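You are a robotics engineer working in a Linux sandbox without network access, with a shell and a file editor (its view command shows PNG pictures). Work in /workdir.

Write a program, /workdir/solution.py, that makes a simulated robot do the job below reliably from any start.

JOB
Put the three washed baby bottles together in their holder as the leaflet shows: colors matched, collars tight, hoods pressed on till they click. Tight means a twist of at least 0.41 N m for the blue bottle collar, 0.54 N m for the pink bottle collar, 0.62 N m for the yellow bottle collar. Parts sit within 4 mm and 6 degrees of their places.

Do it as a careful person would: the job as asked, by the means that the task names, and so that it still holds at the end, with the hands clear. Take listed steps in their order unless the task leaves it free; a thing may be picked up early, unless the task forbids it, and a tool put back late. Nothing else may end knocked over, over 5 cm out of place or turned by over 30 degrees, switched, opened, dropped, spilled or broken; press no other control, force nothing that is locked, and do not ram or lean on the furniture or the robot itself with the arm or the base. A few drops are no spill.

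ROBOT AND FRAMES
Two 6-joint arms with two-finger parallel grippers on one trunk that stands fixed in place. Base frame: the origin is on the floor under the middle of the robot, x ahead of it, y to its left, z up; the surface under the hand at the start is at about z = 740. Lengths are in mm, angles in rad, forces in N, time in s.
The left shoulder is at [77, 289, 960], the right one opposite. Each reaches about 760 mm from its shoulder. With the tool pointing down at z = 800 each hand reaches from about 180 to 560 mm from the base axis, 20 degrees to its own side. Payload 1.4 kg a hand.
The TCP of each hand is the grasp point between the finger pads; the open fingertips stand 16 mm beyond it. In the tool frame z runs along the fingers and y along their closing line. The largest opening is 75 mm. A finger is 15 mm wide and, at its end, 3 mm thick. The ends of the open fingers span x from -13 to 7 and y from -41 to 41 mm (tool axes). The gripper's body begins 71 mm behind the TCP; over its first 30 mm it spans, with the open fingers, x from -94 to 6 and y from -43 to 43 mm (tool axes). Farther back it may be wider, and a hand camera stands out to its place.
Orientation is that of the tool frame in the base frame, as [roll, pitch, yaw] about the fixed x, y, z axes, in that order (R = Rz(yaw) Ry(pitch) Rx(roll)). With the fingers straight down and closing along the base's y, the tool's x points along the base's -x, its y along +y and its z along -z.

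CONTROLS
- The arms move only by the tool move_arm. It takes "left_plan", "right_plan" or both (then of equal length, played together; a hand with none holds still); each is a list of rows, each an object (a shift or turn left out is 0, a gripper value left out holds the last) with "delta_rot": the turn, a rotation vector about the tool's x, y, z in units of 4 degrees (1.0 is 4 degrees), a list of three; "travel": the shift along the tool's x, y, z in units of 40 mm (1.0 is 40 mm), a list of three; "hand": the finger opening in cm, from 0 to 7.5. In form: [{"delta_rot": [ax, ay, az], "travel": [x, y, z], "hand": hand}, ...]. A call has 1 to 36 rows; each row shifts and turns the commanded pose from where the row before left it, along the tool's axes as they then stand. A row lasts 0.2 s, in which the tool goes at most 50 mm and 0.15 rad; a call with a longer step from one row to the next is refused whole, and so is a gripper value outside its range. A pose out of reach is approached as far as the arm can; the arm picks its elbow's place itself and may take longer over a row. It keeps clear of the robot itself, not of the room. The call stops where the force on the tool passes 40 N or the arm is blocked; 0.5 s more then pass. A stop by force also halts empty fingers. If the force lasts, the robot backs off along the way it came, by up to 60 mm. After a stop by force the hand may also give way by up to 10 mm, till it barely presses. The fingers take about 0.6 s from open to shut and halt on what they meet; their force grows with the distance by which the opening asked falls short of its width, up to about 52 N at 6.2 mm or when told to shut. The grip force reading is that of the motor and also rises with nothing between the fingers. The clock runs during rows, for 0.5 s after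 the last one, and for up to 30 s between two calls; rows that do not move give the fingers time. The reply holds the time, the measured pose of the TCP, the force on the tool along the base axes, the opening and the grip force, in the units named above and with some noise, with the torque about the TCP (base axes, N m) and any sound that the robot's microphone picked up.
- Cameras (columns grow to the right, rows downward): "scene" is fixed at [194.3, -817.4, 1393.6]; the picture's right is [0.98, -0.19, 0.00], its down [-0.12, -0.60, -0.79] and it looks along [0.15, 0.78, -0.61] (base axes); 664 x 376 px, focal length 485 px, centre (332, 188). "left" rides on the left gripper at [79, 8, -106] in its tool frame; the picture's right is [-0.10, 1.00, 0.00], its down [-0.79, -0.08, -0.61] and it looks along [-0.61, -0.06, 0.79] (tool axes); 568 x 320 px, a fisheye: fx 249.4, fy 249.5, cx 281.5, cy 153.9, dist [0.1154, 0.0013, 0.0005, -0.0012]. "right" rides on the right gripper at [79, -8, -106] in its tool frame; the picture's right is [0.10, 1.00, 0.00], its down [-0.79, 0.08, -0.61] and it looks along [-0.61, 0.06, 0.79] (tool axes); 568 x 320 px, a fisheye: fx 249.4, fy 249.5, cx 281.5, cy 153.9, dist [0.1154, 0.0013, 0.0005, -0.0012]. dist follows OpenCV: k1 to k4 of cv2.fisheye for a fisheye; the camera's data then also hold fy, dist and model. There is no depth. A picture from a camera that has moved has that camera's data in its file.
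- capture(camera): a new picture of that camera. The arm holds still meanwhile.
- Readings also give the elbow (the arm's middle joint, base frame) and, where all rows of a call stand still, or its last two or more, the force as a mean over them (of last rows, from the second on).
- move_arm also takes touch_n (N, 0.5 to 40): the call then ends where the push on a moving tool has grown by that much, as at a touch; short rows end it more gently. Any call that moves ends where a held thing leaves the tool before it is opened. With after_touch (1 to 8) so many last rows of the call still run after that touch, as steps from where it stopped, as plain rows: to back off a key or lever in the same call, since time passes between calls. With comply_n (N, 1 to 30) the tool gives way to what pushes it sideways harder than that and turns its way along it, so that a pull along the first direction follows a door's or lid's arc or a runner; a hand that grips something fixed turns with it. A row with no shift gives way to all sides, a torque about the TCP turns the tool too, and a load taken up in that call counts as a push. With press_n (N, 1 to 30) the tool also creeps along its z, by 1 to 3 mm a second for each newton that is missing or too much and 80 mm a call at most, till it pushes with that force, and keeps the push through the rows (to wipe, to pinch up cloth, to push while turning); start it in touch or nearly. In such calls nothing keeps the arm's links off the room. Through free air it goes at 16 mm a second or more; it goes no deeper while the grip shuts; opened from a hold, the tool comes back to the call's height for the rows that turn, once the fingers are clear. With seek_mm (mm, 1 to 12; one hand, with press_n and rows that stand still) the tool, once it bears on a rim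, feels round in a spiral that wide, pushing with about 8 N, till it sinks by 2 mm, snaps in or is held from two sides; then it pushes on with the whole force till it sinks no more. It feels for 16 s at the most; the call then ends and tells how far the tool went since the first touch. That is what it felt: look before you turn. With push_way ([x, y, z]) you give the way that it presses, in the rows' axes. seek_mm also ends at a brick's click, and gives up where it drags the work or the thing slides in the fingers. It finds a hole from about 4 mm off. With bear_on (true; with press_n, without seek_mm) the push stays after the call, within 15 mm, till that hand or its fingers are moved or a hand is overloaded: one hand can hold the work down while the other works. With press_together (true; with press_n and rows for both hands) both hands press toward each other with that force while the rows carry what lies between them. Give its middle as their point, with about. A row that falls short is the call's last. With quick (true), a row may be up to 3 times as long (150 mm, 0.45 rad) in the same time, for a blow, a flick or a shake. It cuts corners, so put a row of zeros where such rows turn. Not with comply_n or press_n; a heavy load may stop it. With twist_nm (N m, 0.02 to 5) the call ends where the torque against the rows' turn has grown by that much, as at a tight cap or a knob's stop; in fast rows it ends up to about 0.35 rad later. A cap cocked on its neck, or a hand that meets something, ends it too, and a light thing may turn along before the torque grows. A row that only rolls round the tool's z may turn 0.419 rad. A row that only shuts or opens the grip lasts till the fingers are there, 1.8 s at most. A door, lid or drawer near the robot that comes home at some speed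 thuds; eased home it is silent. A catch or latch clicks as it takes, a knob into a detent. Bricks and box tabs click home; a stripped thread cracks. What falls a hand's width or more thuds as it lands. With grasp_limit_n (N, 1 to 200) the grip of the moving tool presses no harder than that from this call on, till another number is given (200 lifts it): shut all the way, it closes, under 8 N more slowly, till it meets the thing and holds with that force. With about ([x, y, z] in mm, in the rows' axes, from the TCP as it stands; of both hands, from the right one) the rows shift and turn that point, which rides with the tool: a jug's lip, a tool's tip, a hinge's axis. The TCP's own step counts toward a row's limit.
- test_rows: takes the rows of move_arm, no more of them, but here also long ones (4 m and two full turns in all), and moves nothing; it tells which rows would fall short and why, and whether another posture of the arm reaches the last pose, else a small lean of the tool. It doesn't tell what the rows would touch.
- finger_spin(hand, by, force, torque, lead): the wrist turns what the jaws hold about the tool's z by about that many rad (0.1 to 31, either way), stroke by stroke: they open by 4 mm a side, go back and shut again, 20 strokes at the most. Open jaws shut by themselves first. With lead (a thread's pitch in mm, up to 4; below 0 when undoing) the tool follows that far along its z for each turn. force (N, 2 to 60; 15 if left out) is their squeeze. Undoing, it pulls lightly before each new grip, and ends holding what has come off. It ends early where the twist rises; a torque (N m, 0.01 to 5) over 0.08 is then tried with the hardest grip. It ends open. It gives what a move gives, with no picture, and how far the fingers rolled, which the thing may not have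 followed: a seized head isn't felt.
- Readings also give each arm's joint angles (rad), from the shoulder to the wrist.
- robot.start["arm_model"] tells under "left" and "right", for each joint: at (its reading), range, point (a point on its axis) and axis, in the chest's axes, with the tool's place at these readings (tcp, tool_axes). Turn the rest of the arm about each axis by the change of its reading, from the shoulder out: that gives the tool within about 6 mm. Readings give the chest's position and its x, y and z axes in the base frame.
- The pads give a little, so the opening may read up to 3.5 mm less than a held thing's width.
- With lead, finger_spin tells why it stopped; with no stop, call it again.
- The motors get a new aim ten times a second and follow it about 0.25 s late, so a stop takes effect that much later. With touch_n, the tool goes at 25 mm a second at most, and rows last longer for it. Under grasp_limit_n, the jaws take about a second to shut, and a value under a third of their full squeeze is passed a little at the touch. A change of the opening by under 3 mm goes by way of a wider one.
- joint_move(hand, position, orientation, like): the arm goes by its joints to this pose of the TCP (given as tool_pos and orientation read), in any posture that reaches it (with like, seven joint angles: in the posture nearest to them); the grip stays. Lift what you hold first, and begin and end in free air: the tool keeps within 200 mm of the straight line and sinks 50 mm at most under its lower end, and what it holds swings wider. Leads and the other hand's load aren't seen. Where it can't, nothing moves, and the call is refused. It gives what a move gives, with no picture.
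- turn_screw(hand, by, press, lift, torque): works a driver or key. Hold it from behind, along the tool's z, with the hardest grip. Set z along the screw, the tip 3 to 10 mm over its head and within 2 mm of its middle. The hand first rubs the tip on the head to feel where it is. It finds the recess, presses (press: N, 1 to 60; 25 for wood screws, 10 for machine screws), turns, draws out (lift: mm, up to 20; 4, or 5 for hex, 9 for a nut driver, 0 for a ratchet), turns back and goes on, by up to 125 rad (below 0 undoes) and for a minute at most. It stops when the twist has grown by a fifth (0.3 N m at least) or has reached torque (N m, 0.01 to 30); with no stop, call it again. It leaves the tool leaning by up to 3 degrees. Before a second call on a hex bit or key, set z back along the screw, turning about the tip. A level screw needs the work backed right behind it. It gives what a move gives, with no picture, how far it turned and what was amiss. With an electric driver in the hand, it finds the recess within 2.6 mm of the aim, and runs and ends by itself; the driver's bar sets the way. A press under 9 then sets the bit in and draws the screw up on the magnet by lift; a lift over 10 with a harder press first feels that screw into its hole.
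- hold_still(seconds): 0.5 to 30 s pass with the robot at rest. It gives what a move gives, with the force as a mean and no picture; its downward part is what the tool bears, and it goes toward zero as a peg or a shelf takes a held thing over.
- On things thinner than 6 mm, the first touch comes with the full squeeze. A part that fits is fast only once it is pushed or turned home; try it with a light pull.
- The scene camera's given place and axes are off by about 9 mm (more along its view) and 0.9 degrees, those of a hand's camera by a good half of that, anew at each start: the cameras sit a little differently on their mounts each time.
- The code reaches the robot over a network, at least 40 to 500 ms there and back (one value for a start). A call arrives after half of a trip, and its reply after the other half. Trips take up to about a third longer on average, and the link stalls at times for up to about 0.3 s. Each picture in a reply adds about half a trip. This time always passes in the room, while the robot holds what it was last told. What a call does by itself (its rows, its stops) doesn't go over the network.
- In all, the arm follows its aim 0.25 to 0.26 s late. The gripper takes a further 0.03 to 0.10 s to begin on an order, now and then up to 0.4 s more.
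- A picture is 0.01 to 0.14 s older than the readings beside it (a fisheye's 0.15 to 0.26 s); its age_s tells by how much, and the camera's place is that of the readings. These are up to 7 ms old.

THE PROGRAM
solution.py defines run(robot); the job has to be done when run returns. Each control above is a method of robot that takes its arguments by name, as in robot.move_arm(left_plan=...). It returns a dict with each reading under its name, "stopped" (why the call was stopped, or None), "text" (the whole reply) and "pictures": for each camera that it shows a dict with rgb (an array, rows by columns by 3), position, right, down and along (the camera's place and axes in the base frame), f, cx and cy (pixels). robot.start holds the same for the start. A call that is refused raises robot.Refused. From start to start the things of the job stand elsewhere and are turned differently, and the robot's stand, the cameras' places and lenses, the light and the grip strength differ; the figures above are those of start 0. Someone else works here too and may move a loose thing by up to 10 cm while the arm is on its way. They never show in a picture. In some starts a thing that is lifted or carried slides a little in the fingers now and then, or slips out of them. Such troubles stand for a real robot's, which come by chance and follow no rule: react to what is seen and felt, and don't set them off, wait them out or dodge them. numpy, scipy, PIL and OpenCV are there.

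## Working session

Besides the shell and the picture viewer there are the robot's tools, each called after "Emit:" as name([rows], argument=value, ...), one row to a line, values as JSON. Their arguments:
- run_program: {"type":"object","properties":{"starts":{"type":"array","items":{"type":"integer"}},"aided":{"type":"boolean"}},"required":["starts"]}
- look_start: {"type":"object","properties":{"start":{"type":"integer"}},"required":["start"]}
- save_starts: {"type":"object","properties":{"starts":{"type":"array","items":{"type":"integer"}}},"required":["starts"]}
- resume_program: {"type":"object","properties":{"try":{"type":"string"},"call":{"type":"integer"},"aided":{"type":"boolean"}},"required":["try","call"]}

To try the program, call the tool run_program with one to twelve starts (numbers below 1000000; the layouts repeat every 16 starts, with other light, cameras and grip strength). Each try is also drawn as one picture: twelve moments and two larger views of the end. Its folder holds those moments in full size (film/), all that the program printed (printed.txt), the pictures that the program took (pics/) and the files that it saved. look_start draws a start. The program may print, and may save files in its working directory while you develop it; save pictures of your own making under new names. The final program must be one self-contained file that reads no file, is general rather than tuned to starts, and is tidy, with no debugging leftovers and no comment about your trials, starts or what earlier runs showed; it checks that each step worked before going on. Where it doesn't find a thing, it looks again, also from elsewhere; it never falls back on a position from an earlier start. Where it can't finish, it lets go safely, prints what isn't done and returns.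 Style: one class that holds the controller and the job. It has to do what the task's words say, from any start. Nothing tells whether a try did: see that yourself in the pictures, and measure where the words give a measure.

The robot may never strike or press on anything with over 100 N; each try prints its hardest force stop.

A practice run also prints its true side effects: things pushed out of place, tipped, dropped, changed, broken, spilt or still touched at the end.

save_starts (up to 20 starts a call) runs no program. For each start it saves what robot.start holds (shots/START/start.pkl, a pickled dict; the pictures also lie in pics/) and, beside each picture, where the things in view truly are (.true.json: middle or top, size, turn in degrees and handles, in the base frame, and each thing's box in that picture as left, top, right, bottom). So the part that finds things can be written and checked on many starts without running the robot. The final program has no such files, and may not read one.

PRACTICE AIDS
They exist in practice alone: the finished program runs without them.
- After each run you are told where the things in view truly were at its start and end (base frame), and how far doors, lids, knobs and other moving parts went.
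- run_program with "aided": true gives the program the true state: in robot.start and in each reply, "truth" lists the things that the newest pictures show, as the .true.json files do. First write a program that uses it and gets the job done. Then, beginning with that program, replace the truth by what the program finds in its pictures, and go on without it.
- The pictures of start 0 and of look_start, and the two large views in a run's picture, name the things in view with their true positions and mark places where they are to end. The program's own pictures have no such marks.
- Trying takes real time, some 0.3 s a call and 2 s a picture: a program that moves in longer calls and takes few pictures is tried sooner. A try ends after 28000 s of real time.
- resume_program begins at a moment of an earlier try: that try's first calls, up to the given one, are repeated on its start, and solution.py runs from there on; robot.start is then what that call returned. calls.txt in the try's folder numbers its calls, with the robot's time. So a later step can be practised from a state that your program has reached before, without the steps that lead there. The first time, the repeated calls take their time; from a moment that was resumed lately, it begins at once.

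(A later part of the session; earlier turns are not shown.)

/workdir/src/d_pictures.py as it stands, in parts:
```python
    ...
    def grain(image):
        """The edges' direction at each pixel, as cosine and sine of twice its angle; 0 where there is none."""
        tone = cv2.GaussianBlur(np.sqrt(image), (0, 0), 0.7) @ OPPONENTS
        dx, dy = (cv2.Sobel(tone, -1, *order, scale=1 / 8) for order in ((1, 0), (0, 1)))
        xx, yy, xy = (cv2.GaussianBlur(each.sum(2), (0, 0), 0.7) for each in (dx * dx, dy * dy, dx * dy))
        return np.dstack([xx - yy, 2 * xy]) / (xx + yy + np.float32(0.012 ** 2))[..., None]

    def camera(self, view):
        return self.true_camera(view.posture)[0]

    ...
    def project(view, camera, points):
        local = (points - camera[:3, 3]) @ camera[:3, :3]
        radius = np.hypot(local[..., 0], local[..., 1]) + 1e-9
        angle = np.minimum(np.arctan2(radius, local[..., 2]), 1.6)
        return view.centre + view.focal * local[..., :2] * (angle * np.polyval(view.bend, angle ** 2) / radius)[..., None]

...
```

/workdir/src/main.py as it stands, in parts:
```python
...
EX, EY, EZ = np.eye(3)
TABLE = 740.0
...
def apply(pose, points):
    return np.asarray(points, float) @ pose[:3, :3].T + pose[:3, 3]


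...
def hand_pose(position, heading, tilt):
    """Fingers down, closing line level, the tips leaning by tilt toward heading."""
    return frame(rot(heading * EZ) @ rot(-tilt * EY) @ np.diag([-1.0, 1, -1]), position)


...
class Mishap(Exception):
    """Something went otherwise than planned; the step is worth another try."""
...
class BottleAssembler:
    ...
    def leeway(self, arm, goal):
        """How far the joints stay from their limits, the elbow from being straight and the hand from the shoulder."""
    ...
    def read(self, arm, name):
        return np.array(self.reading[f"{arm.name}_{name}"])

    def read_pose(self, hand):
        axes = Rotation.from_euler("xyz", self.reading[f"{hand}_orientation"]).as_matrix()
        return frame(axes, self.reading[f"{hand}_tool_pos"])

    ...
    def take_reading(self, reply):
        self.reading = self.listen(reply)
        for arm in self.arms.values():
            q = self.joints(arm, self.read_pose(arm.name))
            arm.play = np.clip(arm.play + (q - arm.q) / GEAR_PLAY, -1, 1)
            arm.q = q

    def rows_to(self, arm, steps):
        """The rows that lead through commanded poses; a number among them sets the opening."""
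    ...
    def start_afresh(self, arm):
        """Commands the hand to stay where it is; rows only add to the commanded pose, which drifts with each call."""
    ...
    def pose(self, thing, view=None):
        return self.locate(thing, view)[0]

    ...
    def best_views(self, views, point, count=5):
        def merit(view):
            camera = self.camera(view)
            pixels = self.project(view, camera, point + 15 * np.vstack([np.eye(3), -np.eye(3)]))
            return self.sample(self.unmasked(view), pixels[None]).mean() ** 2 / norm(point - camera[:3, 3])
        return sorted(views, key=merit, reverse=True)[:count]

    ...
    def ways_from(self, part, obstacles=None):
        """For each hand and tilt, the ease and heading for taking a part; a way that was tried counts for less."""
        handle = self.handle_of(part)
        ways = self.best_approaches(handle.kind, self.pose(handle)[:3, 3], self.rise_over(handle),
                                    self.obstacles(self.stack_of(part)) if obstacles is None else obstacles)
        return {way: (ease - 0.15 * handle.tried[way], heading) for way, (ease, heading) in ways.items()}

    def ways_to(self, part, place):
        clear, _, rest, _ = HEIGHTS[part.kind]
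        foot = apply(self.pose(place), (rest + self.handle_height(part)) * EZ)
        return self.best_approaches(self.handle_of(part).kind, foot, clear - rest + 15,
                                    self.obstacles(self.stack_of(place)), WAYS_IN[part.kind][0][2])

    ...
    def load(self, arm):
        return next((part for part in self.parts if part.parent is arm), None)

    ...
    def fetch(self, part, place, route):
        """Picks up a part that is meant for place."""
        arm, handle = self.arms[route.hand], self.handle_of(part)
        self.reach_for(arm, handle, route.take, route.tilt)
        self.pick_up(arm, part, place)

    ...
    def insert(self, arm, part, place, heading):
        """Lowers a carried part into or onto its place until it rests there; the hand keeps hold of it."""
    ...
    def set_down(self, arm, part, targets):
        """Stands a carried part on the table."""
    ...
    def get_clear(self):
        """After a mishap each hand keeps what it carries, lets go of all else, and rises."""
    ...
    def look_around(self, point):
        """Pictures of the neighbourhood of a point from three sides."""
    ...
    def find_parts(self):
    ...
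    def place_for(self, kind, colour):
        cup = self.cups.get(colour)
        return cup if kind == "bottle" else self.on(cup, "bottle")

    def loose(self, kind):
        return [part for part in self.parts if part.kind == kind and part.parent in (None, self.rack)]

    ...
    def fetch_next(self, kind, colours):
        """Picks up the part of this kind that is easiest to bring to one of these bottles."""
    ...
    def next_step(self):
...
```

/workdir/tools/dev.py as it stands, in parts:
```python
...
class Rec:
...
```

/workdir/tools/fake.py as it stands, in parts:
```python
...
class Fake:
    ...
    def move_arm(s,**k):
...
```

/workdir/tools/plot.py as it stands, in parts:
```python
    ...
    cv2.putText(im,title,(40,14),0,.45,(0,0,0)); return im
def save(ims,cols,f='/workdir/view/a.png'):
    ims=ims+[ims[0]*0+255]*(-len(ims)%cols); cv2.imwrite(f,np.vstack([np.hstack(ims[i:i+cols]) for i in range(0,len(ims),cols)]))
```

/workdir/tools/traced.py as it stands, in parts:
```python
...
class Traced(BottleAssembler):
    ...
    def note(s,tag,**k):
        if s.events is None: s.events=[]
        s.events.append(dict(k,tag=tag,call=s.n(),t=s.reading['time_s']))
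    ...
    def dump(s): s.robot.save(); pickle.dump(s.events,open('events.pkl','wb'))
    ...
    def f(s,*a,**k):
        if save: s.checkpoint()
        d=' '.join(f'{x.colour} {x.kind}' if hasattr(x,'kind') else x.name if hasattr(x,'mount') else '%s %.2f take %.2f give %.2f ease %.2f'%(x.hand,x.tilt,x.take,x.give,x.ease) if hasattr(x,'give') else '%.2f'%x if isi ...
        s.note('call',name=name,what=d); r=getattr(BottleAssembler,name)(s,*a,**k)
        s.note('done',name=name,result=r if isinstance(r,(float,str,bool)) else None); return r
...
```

```bash
cd /workdir; cat > tools/drops.py <<'E'
"""dev only: opens the fingers in the middle of a carry, to practise finding and righting what has fallen"""
from traced import *
class Dropper(Traced):
    drop=None; rng=None
    def send(s,aims):
        who=[f.name for f in traceback.extract_stack()]
        arm=s.arms[next(iter(aims))]
        if s.drop is None or 'travel' not in who or not s.load(arm) or not ('insert' in who or 'tighten' in who and 'twist_tight' not in who): return super().send(aims)
        rows=s.rows_to(arm,aims[arm.name]); k=int(s.drop*(min(len(rows),36)-3)); s.drop=None; w=float(s.read(arm,'gripper_width'))
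        rows=rows[:k+2]; rows[k]['hand']=(w+7)/10; rows+=[{'travel':[0,0,0]},{'hand':0}]
        s.take_reading(s.robot.move_arm(**{arm.name+'_plan':rows[-36:] if len(rows)<=36 else rows[:36]}))
        arm.aim=s.read_pose(arm.name); s.start_afresh(arm); s.dropped_at=s.pose(s.load(arm))
        s.note('say',text='DROP %s at %s'%(s.load(arm).kind,np.round(s.dropped_at[:3,3])))
        raise Mishap('the held thing left the tool')
def collect(robot):
    R=Rec(robot); a=Dropper(R); a.quiet=True; rng=np.random.default_rng(int(abs(robot.start['right_tool_pos'][0])*1000+abs(robot.start['left_tool_pos'][1])*10)); main.print=lambda t:None
    try:
        a.find_parts(); a.cleared=True
        a.fetch_next('bottle',['pink']); a.next_step()
        for n,kind in enumerate(['vent','nipple','hood','collar','bottle','vent','nipple','hood','collar','bottle']):
          try:
            part=a.loose(kind)[rng.integers(len(a.loose(kind)))]; place=a.place_for(kind,part.colour if kind=='bottle' else 'pink')
            route=a.route(a.ways_from(part),a.ways_to(part,place)); a.fetch(part,place,route); arm=a.arms[route.hand]; a.drop=rng.random()
            with suppress(Mishap): a.insert(arm,part,place,route.give)
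            heard=a.reading.get('heard'); a.get_clear(); p=a.pose(part)[:3,3]; p[2]=TABLE+30; before=R.truth
            views=a.look_around(p); T=[t for e in R.log[-8:] if e[0]=='capture' for t in e[2].get('truth',[])]
            name={'vent':'bottle vent','nipple':'bottle nipple','bottle':part.colour+' baby bottle'}.get(kind,part.colour+' bottle '+kind)
            known=[apply(a.pose(q),EZ*q.shape.height/2) for q in a.parts if q.kind==kind]+getattr(a,'gone',[])
            T=[t for t in T if t['name']==name and all(norm(np.array(t['centre'])-k)>8 for k in known)]
            t=T[-1] if T else None
            print(kind,np.round(a.dropped_at[:3,3]),t and (t['centre'],t['tilt'],t['foot_top_z'],'moved %.0f'%norm((t['centre']-p)[:2])))
            r,e=a.robot,a.events; a.robot=a.events=None; a.__dict__.pop('last',None)
            for v in views: v.image=np.uint8(v.image*255+.5); v.grain=None
            pickle.dump((a,views,part,p,t),open(f'drop{n}.pkl','wb')); a.robot,a.events=r,e
            a.lost.clear(); a.wanted=Counter()
            if t: a.gone=getattr(a,'gone',[])+[np.array(t['centre'])]; a.surroundings.append([*t['centre'][:2],0,0,0,40 if kind=='bottle' else 25,t['foot_top_z'][1]])
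          except (Mishap,ValueError) as e:
            print(kind,'skipped',e); a.drop=None; a.doubt=None; a.get_clear()
            for arm in a.arms.values():
                if a.load(arm): q=a.load(arm); a.set_down(arm,q,a.ways_to(q,q.place))
    except Exception as e: print('CRASH',traceback.format_exc()[-600:])
    finally: a.dump()
E
cat > solution.py <<'E'
import sys; sys.path.insert(0,'/workdir/tools')
from drops import collect
def run(robot): collect(robot)
E
```

```text
(no output)
```

Emit:
run_program(starts=[0,1,3,5,10,12], aided=true)

```text
start 0: the program ran to its end; ended at 552 s after 236 calls; force stops 0; side effects: none; picture: runs/033_start0/film.png
truly, at the start (base frame, mm): bottle holder middle [501.0, -95.0, 758.0], turned -89.0 degrees; blue baby bottle middle [439.0, 88.0, 792.0], turned -38.0 degrees; bottle vent middle [370.0, -307.0, 789.0], turned -80.0 degrees; bottle nipple middle [220.0, 149.0, 758.0], turned 20.0 degrees; pink baby bottle middle [583.0, 171.0, 792.0], turned -73.0 degrees; bottle vent middle [427.0, -298.0, 789.0], turned -80.0 degrees; bottle nipple middle [597.0, -29.0, 758.0], turned 174.0 degrees; yellow baby bottle middle [342.0, -176.0, 792.0], turned 7.0 degrees; bottle vent middle [484.0, -288.0, 789.0], turned -80.0 degrees; bottle nipple middle [363.0, -389.0, 758.0], turned 122.0 degrees; blue bottle collar middle [268.0, -185.0, 750.0], turned -93.0 degrees; blue bottle hood middle [257.0, -358.0, 764.0], turned -27.0 degrees; pink bottle collar middle [308.0, 111.0, 750.0], turned -109.0 degrees; pink bottle hood middle [414.0, -114.0, 764.0], turned 4.0 degrees; yellow bottle collar middle [317.0, -15.0, 750.0], turned -86.0 degrees; yellow bottle hood middle [398.0, -20.0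, 764.0], turned -25.0 degrees
truly, at the end (base frame, mm): 
vent [500. -94. 868.] ([455.0, -154.0, 754.0], 83, [727.0, 782.0], 'moved 75')
nipple [556. -63. 866.] ([581.0, -41.0, 758.0], 0, [740.0, 777.0], 'moved 33')
hood [ 410. -265.  865.] ([420.0, -255.0, 767.0], 155, [732.0, 802.0], 'moved 14')
collar [489. -75. 894.] ([414.0, -65.0, 750.0], 180, [740.0, 760.0], 'moved 76')
bottle [468.  46. 866.] ([460.0, 64.0, 792.0], 0, [740.0, 845.0], 'moved 20')
vent [ 440. -231.  864.] ([453.0, -166.0, 754.0], 83, [726.0, 783.0], 'moved 66')
nipple [413.  27. 865.] ([398.0, 46.0, 758.0], 0, [740.0, 777.0], 'moved 24')
hood [446. -51. 866.] ([463.0, -50.0, 770.0], 91, [738.0, 802.0], 'moved 17')
collar [ 479. -102.  895.] ([448.0, -97.0, 765.0], 107, [737.0, 793.0], 'moved 31')
bottle [ 500. -184.  847.] None

start 1: the program ran to its end; ended at 517 s after 228 calls; force stops 0; side effects: none; picture: runs/033_start1/film.png
truly, at the start (base frame, mm): bottle holder middle [515.0, 48.0, 758.0], turned -92.0 degrees; blue baby bottle middle [545.0, 322.0, 792.0], turned -168.0 degrees; bottle vent middle [502.0, -133.0, 789.0], turned -97.0 degrees; bottle nipple middle [607.0, 107.0, 758.0], turned 134.0 degrees; pink baby bottle middle [630.0, 205.0, 792.0], turned 176.0 degrees; bottle vent middle [560.0, -140.0, 789.0], turned -97.0 degrees; bottle nipple middle [409.0, 174.0, 758.0], turned -126.0 degrees; yellow baby bottle middle [418.0, 267.0, 792.0], turned 153.0 degrees; bottle vent middle [617.0, -146.0, 789.0], turned -97.0 degrees; bottle nipple middle [360.0, -122.0, 758.0], turned 13.0 degrees; blue bottle collar middle [343.0, 43.0, 750.0], turned -89.0 degrees; blue bottle hood middle [419.0, 80.0, 764.0], turned 26.0 degrees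; pink bottle collar middle [324.0, 201.0, 750.0], turned -111.0 degrees; pink bottle hood middle [384.0, -49.0, 764.0], turned 67.0 degrees; yellow bottle collar middle [321.0, 114.0, 750.0], turned -83.0 degrees; yellow bottle hood middle [352.0, -209.0, 764.0], turned -159.0 degrees
truly, at the end (base frame, mm): bottle holder middle [515.0, 48.0, 758.0], turned -92.0 degrees; blue baby bottle middle [529.0, 229.0, 766.0], turned 175.0 degrees; bottle vent middle [650.0, 25.0, 757.0], turned 70.0 degrees; bottle nipple middle [612.0, 106.0, 758.0], turned 134.0 degrees; pink baby bottle middle [516.0, 48.0, 798.0], turned 157.0 degrees; bottle vent middle [559.0, -141.0, 789.0], turned -97.0 degrees; bottle nipple middle [403.0, 177.0, 758.0], turned -115.0 degrees; yellow baby bottle middle [434.0, 156.0, 766.0], turned -16.0 degrees; bottle vent middle [643.0, -51.0, 752.0], turned 146.0 degrees; bottle nipple middle [360.0, -122.0, 758.0], turned 13.0 degrees; blue bottle collar middle [342.0, 43.0, 750.0], turned -90.0 degrees; blue bottle hood middle [415.0, 81.0, 764.0], turned 28.0 degrees; pink bottle collar middle [324.0, 201.0, 750.0], turned -111.0 degrees; pink bottle hood middle [384.0, -53.0, 764.0], turned 69.0 degrees; yellow bottle collar middle [388.0, 30.0, 765.0], turned -23.0 degrees; yellow bottle hood middle [352.0, -209.0, 764.0], turned -159.0 degrees
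vent [517.  -1. 867.] ([650.0, 25.0, 757.0], 91, [733.0, 782.0], 'moved 136')
nipple [597.  99. 864.] ([612.0, 106.0, 758.0], 0, [740.0, 777.0], 'moved 17')
hood [415.  81. 852.] ([417.0, 82.0, 764.0], 0, [740.0, 788.0], 'moved 2')
collar [490.  55. 888.] ([388.0, 30.0, 765.0], 99, [730.0, 801.0], 'moved 105')
bottle [510.  -9. 868.] ([439.0, 154.0, 766.0], 90, [729.0, 803.0], 'moved 178')
vent [531.  27. 865.] ([643.0, -51.0, 752.0], 78, [722.0, 782.0], 'moved 137')
nipple [399. 176. 864.] ([403.0, 177.0, 758.0], 0, [740.0, 777.0], 'moved 4')
hood [385. -54. 790.] ([384.0, -53.0, 764.0], 0, [740.0, 788.0], 'moved 1')
collar [321. 199. 866.] ([324.0, 201.0, 750.0], 0, [740.0, 760.0], 'moved 3')
bottle [515. 136. 864.] ([529.0, 229.0, 766.0], 90, [735.0, 797.0], 'moved 94')

start 3: the program ran to its end; ended at 528 s after 236 calls; force stops 0; side effects: none; picture: runs/033_start3/film.png
truly, at the start (base frame, mm): bottle holder middle [468.0, -93.0, 758.0], turned -92.0 degrees; blue baby bottle middle [401.0, 215.0, 792.0], turned -62.0 degrees; bottle vent middle [418.0, -342.0, 789.0], turned -68.0 degrees; bottle nipple middle [243.0, 82.0, 758.0], turned 42.0 degrees; pink baby bottle middle [552.0, 96.0, 792.0], turned -116.0 degrees; bottle vent middle [472.0, -320.0, 789.0], turned -68.0 degrees; bottle nipple middle [589.0, -65.0, 758.0], turned 43.0 degrees; yellow baby bottle middle [458.0, 118.0, 792.0], turned 59.0 degrees; bottle vent middle [526.0, -298.0, 789.0], turned -68.0 degrees; bottle nipple middle [269.0, 13.0, 758.0], turned 159.0 degrees; blue bottle collar middle [383.0, -25.0, 750.0], turned -94.0 degrees; blue bottle hood middle [305.0, -332.0, 764.0], turned 2.0 degrees; pink bottle collar middle [335.0, 117.0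, 750.0], turned -122.0 degrees; pink bottle hood middle [366.0, -161.0, 764.0], turned -108.0 degrees; yellow bottle collar middle [289.0, -54.0, 750.0], turned -104.0 degrees; yellow bottle hood middle [276.0, -205.0, 764.0], turned 0.0 degrees
truly, at the end (base frame, mm): bottle holder middle [468.0, -93.0, 758.0], turned -92.0 degrees; blue baby bottle middle [447.0, 121.0, 792.0], turned -77.0 degrees; bottle vent middle [418.0, -342.0, 789.0], turned -68.0 degrees; bottle nipple middle [243.0, 82.0, 758.0], turned 42.0 degrees; pink baby bottle middle [467.0, -93.0, 798.0], turned -177.0 degrees; bottle vent middle [473.0, -320.0, 789.0], turned -70.0 degrees; bottle nipple middle [591.0, -67.0, 758.0], turned 41.0 degrees; yellow baby bottle middle [582.0, -143.0, 766.0], turned 98.0 degrees; bottle vent middle [521.0, -286.0, 796.0], turned -130.0 degrees; bottle nipple middle [271.0, 14.0, 758.0], turned 159.0 degrees; blue bottle collar middle [378.0, -22.0, 750.0], turned -93.0 degrees; blue bottle hood middle [378.0, -204.0, 767.0], turned 147.0 degrees; pink bottle collar middle [398.0, -22.0, 764.0], turned -49.0 degrees; pink bottle hood middle [355.0, -157.0, 764.0], turned -113.0 degrees; yellow bottle collar middle [399.0, -99.0, 750.0], turned -123.0 degrees; yellow bottle hood middle [223.0, -151.0, 765.0], turned 55.0 degrees
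vent [ 478. -295.  866.] ([473.0, -320.0, 789.0], 0, [752.0, 827.0], 'moved 26')
nipple [268.  16. 866.] ([271.0, 14.0, 758.0], 0, [740.0, 777.0], 'moved 4')
hood [ 324. -177.  864.] ([223.0, -151.0, 765.0], 96, [738.0, 792.0], 'moved 104')
collar [416. -72. 865.] ([399.0, -99.0, 750.0], 0, [740.0, 760.0], 'moved 32')
bottle [ 475. -132.  863.] ([582.0, -143.0, 766.0], 90, [732.0, 800.0], 'moved 108')
vent [ 515. -243.  864.] ([521.0, -286.0, 796.0], 23, [753.0, 840.0], 'moved 44')
nipple [587. -61. 864.] ([591.0, -67.0, 758.0], 0, [740.0, 777.0], 'moved 7')
hood [ 454. -133.  888.] ([378.0, -204.0, 767.0], 146, [730.0, 803.0], 'moved 104')
collar [469. -92. 910.] ([398.0, -22.0, 764.0], 42, [733.0, 794.0], 'moved 99')
bottle [457.  78. 866.] ([447.0, 121.0, 792.0], 0, [740.0, 845.0], 'moved 44')

start 5: the program ran to its end; ended at 529 s after 234 calls; force stops 0; side effects: bb pink hood on the floor; picture: runs/033_start5/film.png
truly, at the start (base frame, mm): bottle holder middle [557.0, -4.0, 758.0], turned -85.0 degrees; blue baby bottle middle [399.0, 276.0, 792.0], turned 142.0 degrees; bottle vent middle [470.0, -251.0, 789.0], turned -88.0 degrees; bottle nipple middle [277.0, -12.0, 758.0], turned 4.0 degrees; pink baby bottle middle [634.0, 256.0, 792.0], turned -93.0 degrees; bottle vent middle [528.0, -250.0, 789.0], turned -88.0 degrees; bottle nipple middle [455.0, 62.0, 758.0], turned -2.0 degrees; yellow baby bottle middle [507.0, 260.0, 792.0], turned 18.0 degrees; bottle vent middle [586.0, -248.0, 789.0], turned -88.0 degrees; bottle nipple middle [534.0, 178.0, 758.0], turned -176.0 degrees; blue bottle collar middle [396.0, -26.0, 750.0], turned -90.0 degrees; blue bottle hood middle [372.0, -238.0, 764.0], turned 100.0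 degrees; pink bottle collar middle [441.0, 152.0, 750.0], turned -109.0 degrees; pink bottle hood middle [426.0, -101.0, 764.0], turned 40.0 degrees; yellow bottle collar middle [364.0, 186.0, 750.0], turned -71.0 degrees; yellow bottle hood middle [284.0, -137.0, 764.0], turned 93.0 degrees
truly, at the end (base frame, mm): bottle holder middle [557.0, -4.0, 758.0], turned -85.0 degrees; blue baby bottle middle [401.0, 276.0, 792.0], turned 142.0 degrees; bottle vent middle [469.0, -251.0, 789.0], turned -89.0 degrees; bottle nipple middle [277.0, -12.0, 758.0], turned 4.0 degrees; pink baby bottle middle [557.0, -4.0, 798.0], turned -152.0 degrees; bottle vent middle [592.0, -56.0, 754.0], turned 84.0 degrees; bottle nipple middle [459.0, 64.0, 758.0], turned -2.0 degrees; yellow baby bottle middle [503.0, 260.0, 792.0], turned 17.0 degrees; bottle vent middle [572.0, -268.0, 754.0], turned -53.0 degrees; bottle nipple middle [553.0, 87.0, 757.0], turned 89.0 degrees; blue bottle collar middle [431.0, -26.0, 750.0], turned -87.0 degrees; blue bottle hood middle [479.0, -104.0, 764.0], turned 114.0 degrees; pink bottle collar middle [443.0, 151.0, 750.0], turned -111.0 degrees; pink bottle hood middle [233.0, -177.0, 24.0], turned -118.0 degrees; yellow bottle collar middle [364.0, 186.0, 750.0], turned -71.0 degrees; yellow bottle hood middle [284.0, -137.0, 764.0], turned 93.0 degrees
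vent [555.  -6. 870.] ([592.0, -56.0, 754.0], 83, [728.0, 780.0], 'moved 62')
nipple [544. 117. 861.] ([553.0, 87.0, 757.0], 115, [733.0, 780.0], 'moved 32')
hood [522. -72. 875.] ([478.0, -104.0, 764.0], 0, [740.0, 788.0], 'moved 54')
collar [440. 147. 868.] ([443.0, 151.0, 750.0], 0, [740.0, 760.0], 'moved 5')
bottle [395. 272. 850.] ([401.0, 276.0, 792.0], 0, [740.0, 845.0], 'moved 7')
vent [ 583. -171.  864.] ([572.0, -268.0, 754.0], 73, [720.0, 788.0], 'moved 97')
nipple [472.  48. 866.] ([459.0, 64.0, 758.0], 0, [740.0, 777.0], 'moved 21')
hood [ 423. -105.  865.] ([233.0, -177.0, 24.0], 180, [0.0, 48.0], 'moved 203')
collar [473. -26. 865.] ([431.0, -26.0, 750.0], 0, [740.0, 760.0], 'moved 42')
bottle [501. 255. 780.] ([503.0, 260.0, 792.0], 0, [740.0, 845.0], 'moved 5')

start 10: the program ran to its end; ended at 649 s after 239 calls; force stops 0; side effects: none; picture: runs/033_start10/film.png
truly, at the start (base frame, mm): bottle holder middle [536.0, -20.0, 758.0], turned -86.0 degrees; blue baby bottle middle [523.0, 243.0, 792.0], turned -80.0 degrees; bottle vent middle [498.0, -235.0, 789.0], turned -76.0 degrees; bottle nipple middle [406.0, 105.0, 758.0], turned 111.0 degrees; pink baby bottle middle [609.0, 211.0, 792.0], turned -45.0 degrees; bottle vent middle [554.0, -221.0, 789.0], turned -76.0 degrees; bottle nipple middle [627.0, -42.0, 758.0], turned 145.0 degrees; yellow baby bottle middle [398.0, 198.0, 792.0], turned 99.0 degrees; bottle vent middle [611.0, -207.0, 789.0], turned -76.0 degrees; bottle nipple middle [446.0, 39.0, 758.0], turned 152.0 degrees; blue bottle collar middle [347.0, -49.0, 750.0], turned -89.0 degrees; blue bottle hood middle [377.0, -205.0, 764.0], turned -67.0 degrees; pink bottle collar middle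 [331.0, 112.0, 750.0], turned -65.0 degrees; pink bottle hood middle [414.0, -91.0, 764.0], turned 90.0 degrees; yellow bottle collar middle [350.0, 21.0, 750.0], turned -75.0 degrees; yellow bottle hood middle [286.0, -131.0, 764.0], turned 20.0 degrees
truly, at the end (base frame, mm): bottle holder middle [536.0, -20.0, 758.0], turned -86.0 degrees; blue baby bottle middle [529.0, 69.0, 798.0], turned -132.0 degrees; bottle nipple middle [408.0, 105.0, 758.0], turned 114.0 degrees; pink baby bottle middle [535.0, -19.0, 798.0], turned -86.0 degrees; bottle vent middle [457.0, 86.0, 751.0], turned 81.0 degrees; bottle nipple middle [619.0, -37.0, 758.0], turned 135.0 degrees; yellow baby bottle middle [363.0, 314.0, 766.0], turned 71.0 degrees; bottle vent middle [609.0, -207.0, 789.0], turned -78.0 degrees; bottle nipple middle [582.0, -36.0, 763.0], turned -102.0 degrees; blue bottle collar middle [430.0, -45.0, 750.0], turned -96.0 degrees; blue bottle hood middle [377.0, -205.0, 764.0], turned -67.0 degrees; pink bottle collar middle [321.0, 110.0, 750.0], turned -70.0 degrees; pink bottle hood middle [376.0, -58.0, 764.0], turned 107.0 degrees; yellow bottle collar middle [536.0, -22.0, 853.0], turned -52.0 degrees; yellow bottle hood middle [534.0, -21.0, 885.0], turned 39.0 degrees; gear top plate middle [328.0, -449.0, 748.0], turned -92.0 degrees
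vent [532. -16. 870.] ([536.0, -19.0, 826.0], 0, [789.0, 864.0], 'moved 5')
nipple [603. -32. 867.] ([619.0, -37.0, 758.0], 0, [740.0, 777.0], 'moved 17')
hood [515. -30. 885.] ([389.0, -66.0, 767.0], 144, [727.0, 806.0], 'moved 131')
collar [533. -16. 909.] ([536.0, -22.0, 853.0], 20, [833.0, 873.0], 'moved 7')
bottle [528.  68. 832.] ([529.0, 69.0, 798.0], 0, [746.0, 851.0], 'moved 1')
vent [535. -16. 869.] ([355.0, 79.0, 752.0], 78, [720.0, 783.0], 'moved 203')
nipple [529. -15. 888.] ([582.0, -36.0, 763.0], 69, [739.0, 786.0], 'moved 58')
hood [531. -18. 907.] ([534.0, -21.0, 885.0], 3, [860.0, 910.0], 'moved 4')
collar [456. -39. 883.] ([430.0, -45.0, 750.0], 0, [740.0, 760.0], 'moved 26')
bottle [412. 178. 862.] ([363.0, 314.0, 766.0], 90, [730.0, 801.0], 'moved 144')

start 12: the program ran to its end; ended at 511 s after 232 calls; force stops 0; side effects: none; picture: runs/033_start12/film.png
truly, at the start (base frame, mm): bottle holder middle [530.0, -72.0, 758.0], turned -89.0 degrees; blue baby bottle middle [429.0, 149.0, 792.0], turned -177.0 degrees; bottle vent middle [497.0, -285.0, 789.0], turned -100.0 degrees; bottle nipple middle [256.0, -30.0, 758.0], turned 150.0 degrees; pink baby bottle middle [593.0, 186.0, 792.0], turned 47.0 degrees; bottle vent middle [554.0, -295.0, 789.0], turned -100.0 degrees; bottle nipple middle [623.0, 56.0, 758.0], turned 5.0 degrees; yellow baby bottle middle [340.0, 219.0, 792.0], turned -163.0 degrees; bottle vent middle [611.0, -306.0, 789.0], turned -100.0 degrees; bottle nipple middle [300.0, -220.0, 758.0], turned -31.0 degrees; blue bottle collar middle [391.0, -91.0, 750.0], turned -115.0 degrees; blue bottle hood middle [410.0, -274.0, 764.0], turned -175.0 degrees; pink bottle collar middle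 [434.0, 60.0, 750.0], turned -60.0 degrees; pink bottle hood middle [409.0, -181.0, 764.0], turned -122.0 degrees; yellow bottle collar middle [306.0, 50.0, 750.0], turned -105.0 degrees; yellow bottle hood middle [513.0, 132.0, 764.0], turned -92.0 degrees
truly, at the end (base frame, mm): bottle holder middle [530.0, -72.0, 758.0], turned -89.0 degrees; blue baby bottle middle [481.0, 81.0, 766.0], turned 153.0 degrees; bottle vent middle [496.0, -285.0, 789.0], turned -100.0 degrees; bottle nipple middle [256.0, -30.0, 758.0], turned 150.0 degrees; pink baby bottle middle [530.0, -71.0, 798.0], turned 19.0 degrees; bottle vent middle [539.0, -293.0, 796.0], turned -100.0 degrees; bottle nipple middle [622.0, 57.0, 758.0], turned 5.0 degrees; yellow baby bottle middle [407.0, 7.0, 766.0], turned -103.0 degrees; bottle vent middle [651.0, -225.0, 751.0], turned -75.0 degrees; bottle nipple middle [297.0, -219.0, 758.0], turned -30.0 degrees; blue bottle collar middle [676.0, -83.0, 762.0], turned -103.0 degrees; blue bottle hood middle [454.0, -96.0, 764.0], turned -109.0 degrees; pink bottle collar middle [426.0, 57.0, 750.0], turned -58.0 degrees; pink bottle hood middle [409.0, -181.0, 764.0], turned -122.0 degrees; yellow bottle collar middle [420.0, -60.0, 750.0], turned -24.0 degrees; yellow bottle hood middle [584.0, 58.0, 766.0], turned 148.0 degrees
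vent [ 557. -264.  865.] ([539.0, -293.0, 796.0], 25, [755.0, 838.0], 'moved 34')
nipple [618.  61. 818.] ([622.0, 57.0, 758.0], 0, [740.0, 777.0], 'moved 6')
hood [520. 117. 867.] ([584.0, 58.0, 766.0], 102, [730.0, 802.0], 'moved 87')
collar [507. -49. 890.] ([427.0, -61.0, 750.0], 180, [740.0, 760.0], 'moved 81')
bottle [475.  97. 866.] ([489.0, 80.0, 766.0], 90, [738.0, 794.0], 'moved 22')
vent [ 582. -177.  865.] ([651.0, -225.0, 751.0], 78, [720.0, 783.0], 'moved 84')
nipple [ 318. -202.  867.] ([297.0, -219.0, 758.0], 0, [740.0, 777.0], 'moved 27')
hood [518. -95. 891.] ([512.0, -122.0, 800.0], 0, [776.0, 824.0], 'moved 28')
collar [528. -70. 904.] ([676.0, -83.0, 762.0], 134, [731.0, 793.0], 'moved 149')
bottle [499. -10. 866.] ([407.0, 7.0, 766.0], 90, [736.0, 797.0], 'moved 94')
```

```bash
cd /workdir; export PYTHONWARNINGS=ignore
cat > tools/dropdata.py <<'E'
from drops import *
def case(s,n):
    a,views,part,p,t=pickle.load(open(f'/workdir/runs/033_start{s}/drop{n}.pkl','rb'))
    for v in views: v.image=np.float32(v.image)/255; v.grain=a.grain(v.image)
    a.lost=[[q for q in a.lost[-1]]]; a.wanted=Counter([(part.kind,part.colour)])
    return a,views,part,p,t
CASES=[(s,n) for s in (0,1,3,5,10,12) for n in range(10) if os.path.exists(f'/workdir/runs/033_start{s}/drop{n}.pkl')]
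def crop(a,v,c,size=60,out=160,img=None):
    cam=a.camera(v); u=a.project(v,cam,np.array(c,float)); r=size*v.focal[0]/norm(c-cam[:3,3]); k=out/2/r
    return cv2.warpAffine(v.image if img is None else img,np.array([[k,0,out/2-k*u[0]],[0,k,out/2-k*u[1]]]),(out,out))
E
python - <<'E'
import sys; sys.path.insert(0,'/workdir/tools')
from dropdata import *
tiles=[]
for s,n in CASES:
    a,views,part,p,t=case(s,n)
    if t and (t['tilt']>5 or t['foot_top_z'][0]>742) and t['centre'][2]>700:
        c=np.array(t['centre']); v=a.best_views(views,c,1)[0]; im=np.uint8(crop(a,v,c)[...,::-1]*255).copy(); cv2.putText(im,f"{s}/{n} {t['tilt']}",(2,12),0,.45,(0,0,255)); tiles.append(im)
while len(tiles)%8: tiles.append(0*tiles[0])
cv2.imwrite('/workdir/view/a.png',np.vstack([np.hstack(tiles[i:i+8]) for i in range(0,len(tiles),8)]))
arm=a.arms['right']
for z in (765,810,880):
  print('z',z)
  for sw in (0,.8,1.5,1.9):
    row=[]
    for t in (-.55,-.4,-.2,0,.5,.9,1.25):
        ok=[r for r in range(150,760,10) if a.leeway(arm,hand_pose([60+r*np.cos(.5),-300+r*np.sin(.5),z],.5+sw,t))>.025]
        row.append('%5.2f:%3d-%3d'%(t,ok[0],ok[-1]) if ok else '%5.2f:   -   '%t)
    print(sw,*row)
E
```

```text
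z 765
0 -0.55:150-310 -0.40:150-360 -0.20:170-420  0.00:180-470  0.50:200-590  0.90:290-670  1.25:430-720
0.8 -0.55:150-370 -0.40:150-400 -0.20:150-450  0.00:150-480  0.50:160-560  0.90:180-620  1.25:180-660
1.5 -0.55:150-480 -0.40:150-490 -0.20:150-500  0.00:150-510  0.50:150-510  0.90:280-490  1.25:   -   
1.9 -0.55:150-550 -0.40:150-550 -0.20:150-540  0.00:150-530  0.50:450-470  0.90:   -     1.25:   -   
z 810
0 -0.55:150-290 -0.40:150-340 -0.20:180-410  0.00:200-460  0.50:220-580  0.90:280-670  1.25:380-730
0.8 -0.55:150-350 -0.40:150-390 -0.20:150-440  0.00:160-480  0.50:150-560  0.90:180-620  1.25:180-670
1.5 -0.55:150-480 -0.40:150-490 -0.20:150-500  0.00:150-500  0.50:150-510  0.90:280-490  1.25:   -   
1.9 -0.55:150-550 -0.40:150-540 -0.20:150-530  0.00:150-520  0.50:450-460  0.90:   -     1.25:   -   
z 880
0 -0.55:150-230 -0.40:150-290 -0.20:160-370  0.00:200-440  0.50:250-570  0.90:240-670  1.25:330-730
0.8 -0.55:150-290 -0.40:150-340 -0.20:150-400  0.00:150-450  0.50:160-540  0.90:170-610  1.25:180-660
1.5 -0.55:150-450 -0.40:150-460 -0.20:150-470  0.00:150-480  0.50:150-480  0.90:280-440  1.25:   -   
1.9 -0.55:150-540 -0.40:150-530 -0.20:150-520  0.00:150-500  0.50:   -     0.90:   -     1.25:   -   
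```

View /workdir/view/a.png

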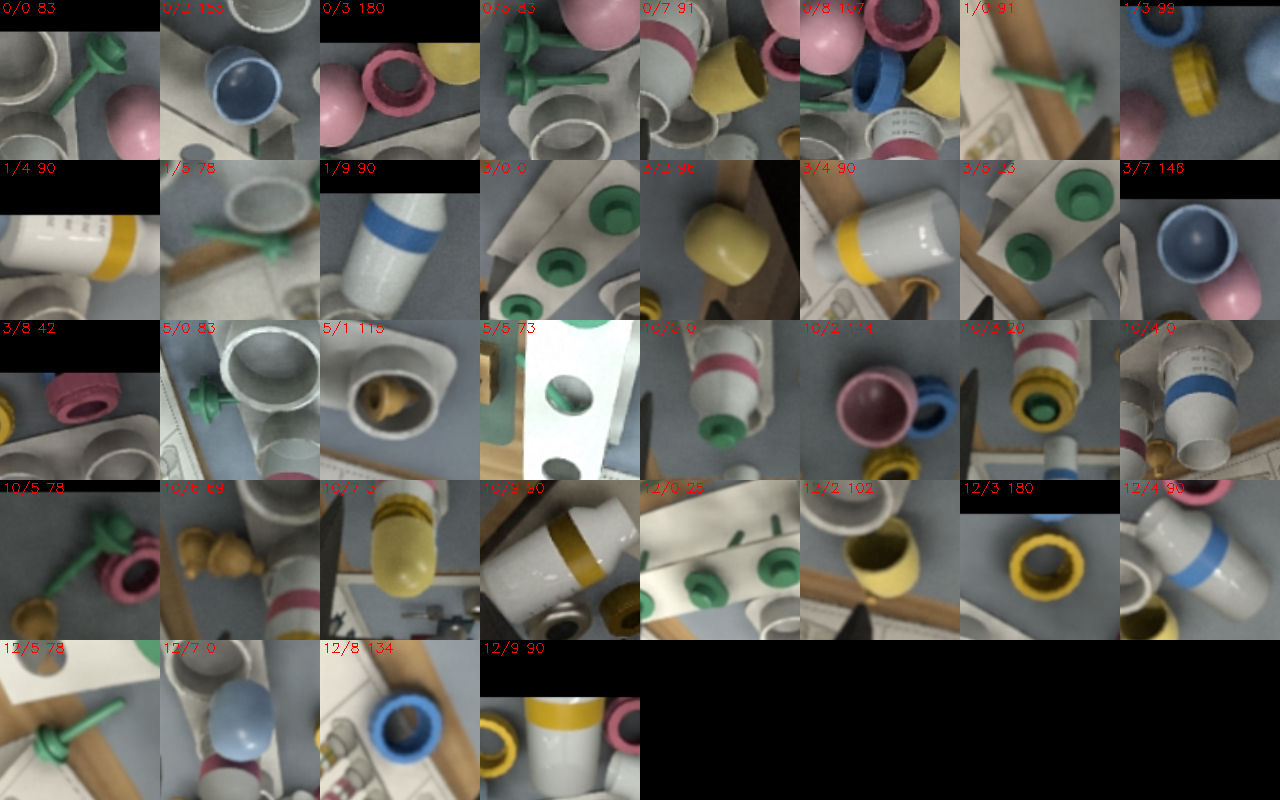

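```bash
cd /workdir; export PYTHONWARNINGS=ignore; python - <<'E'
import sys; sys.path.insert(0,'/workdir/tools')
from dropdata import *
tiles=[]
for s,n,sz in [(0,0,45),(0,5,45),(10,5,45),(12,5,45),(5,1,30),(10,6,30),(3,7,35),(0,3,35)]:
    a,views,part,p,t=case(s,n); c=np.array(t['centre'])
    for v in a.best_views(views,c,2): tiles.append(np.uint8(np.clip(crop(a,v,c,sz,300)[...,::-1]*1.3,0,1)*255))
cv2.imwrite('/workdir/view/a.png',np.vstack([np.hstack(tiles[i:i+4]) for i in range(0,len(tiles),4)]))
E
```

```text
(no output)
```

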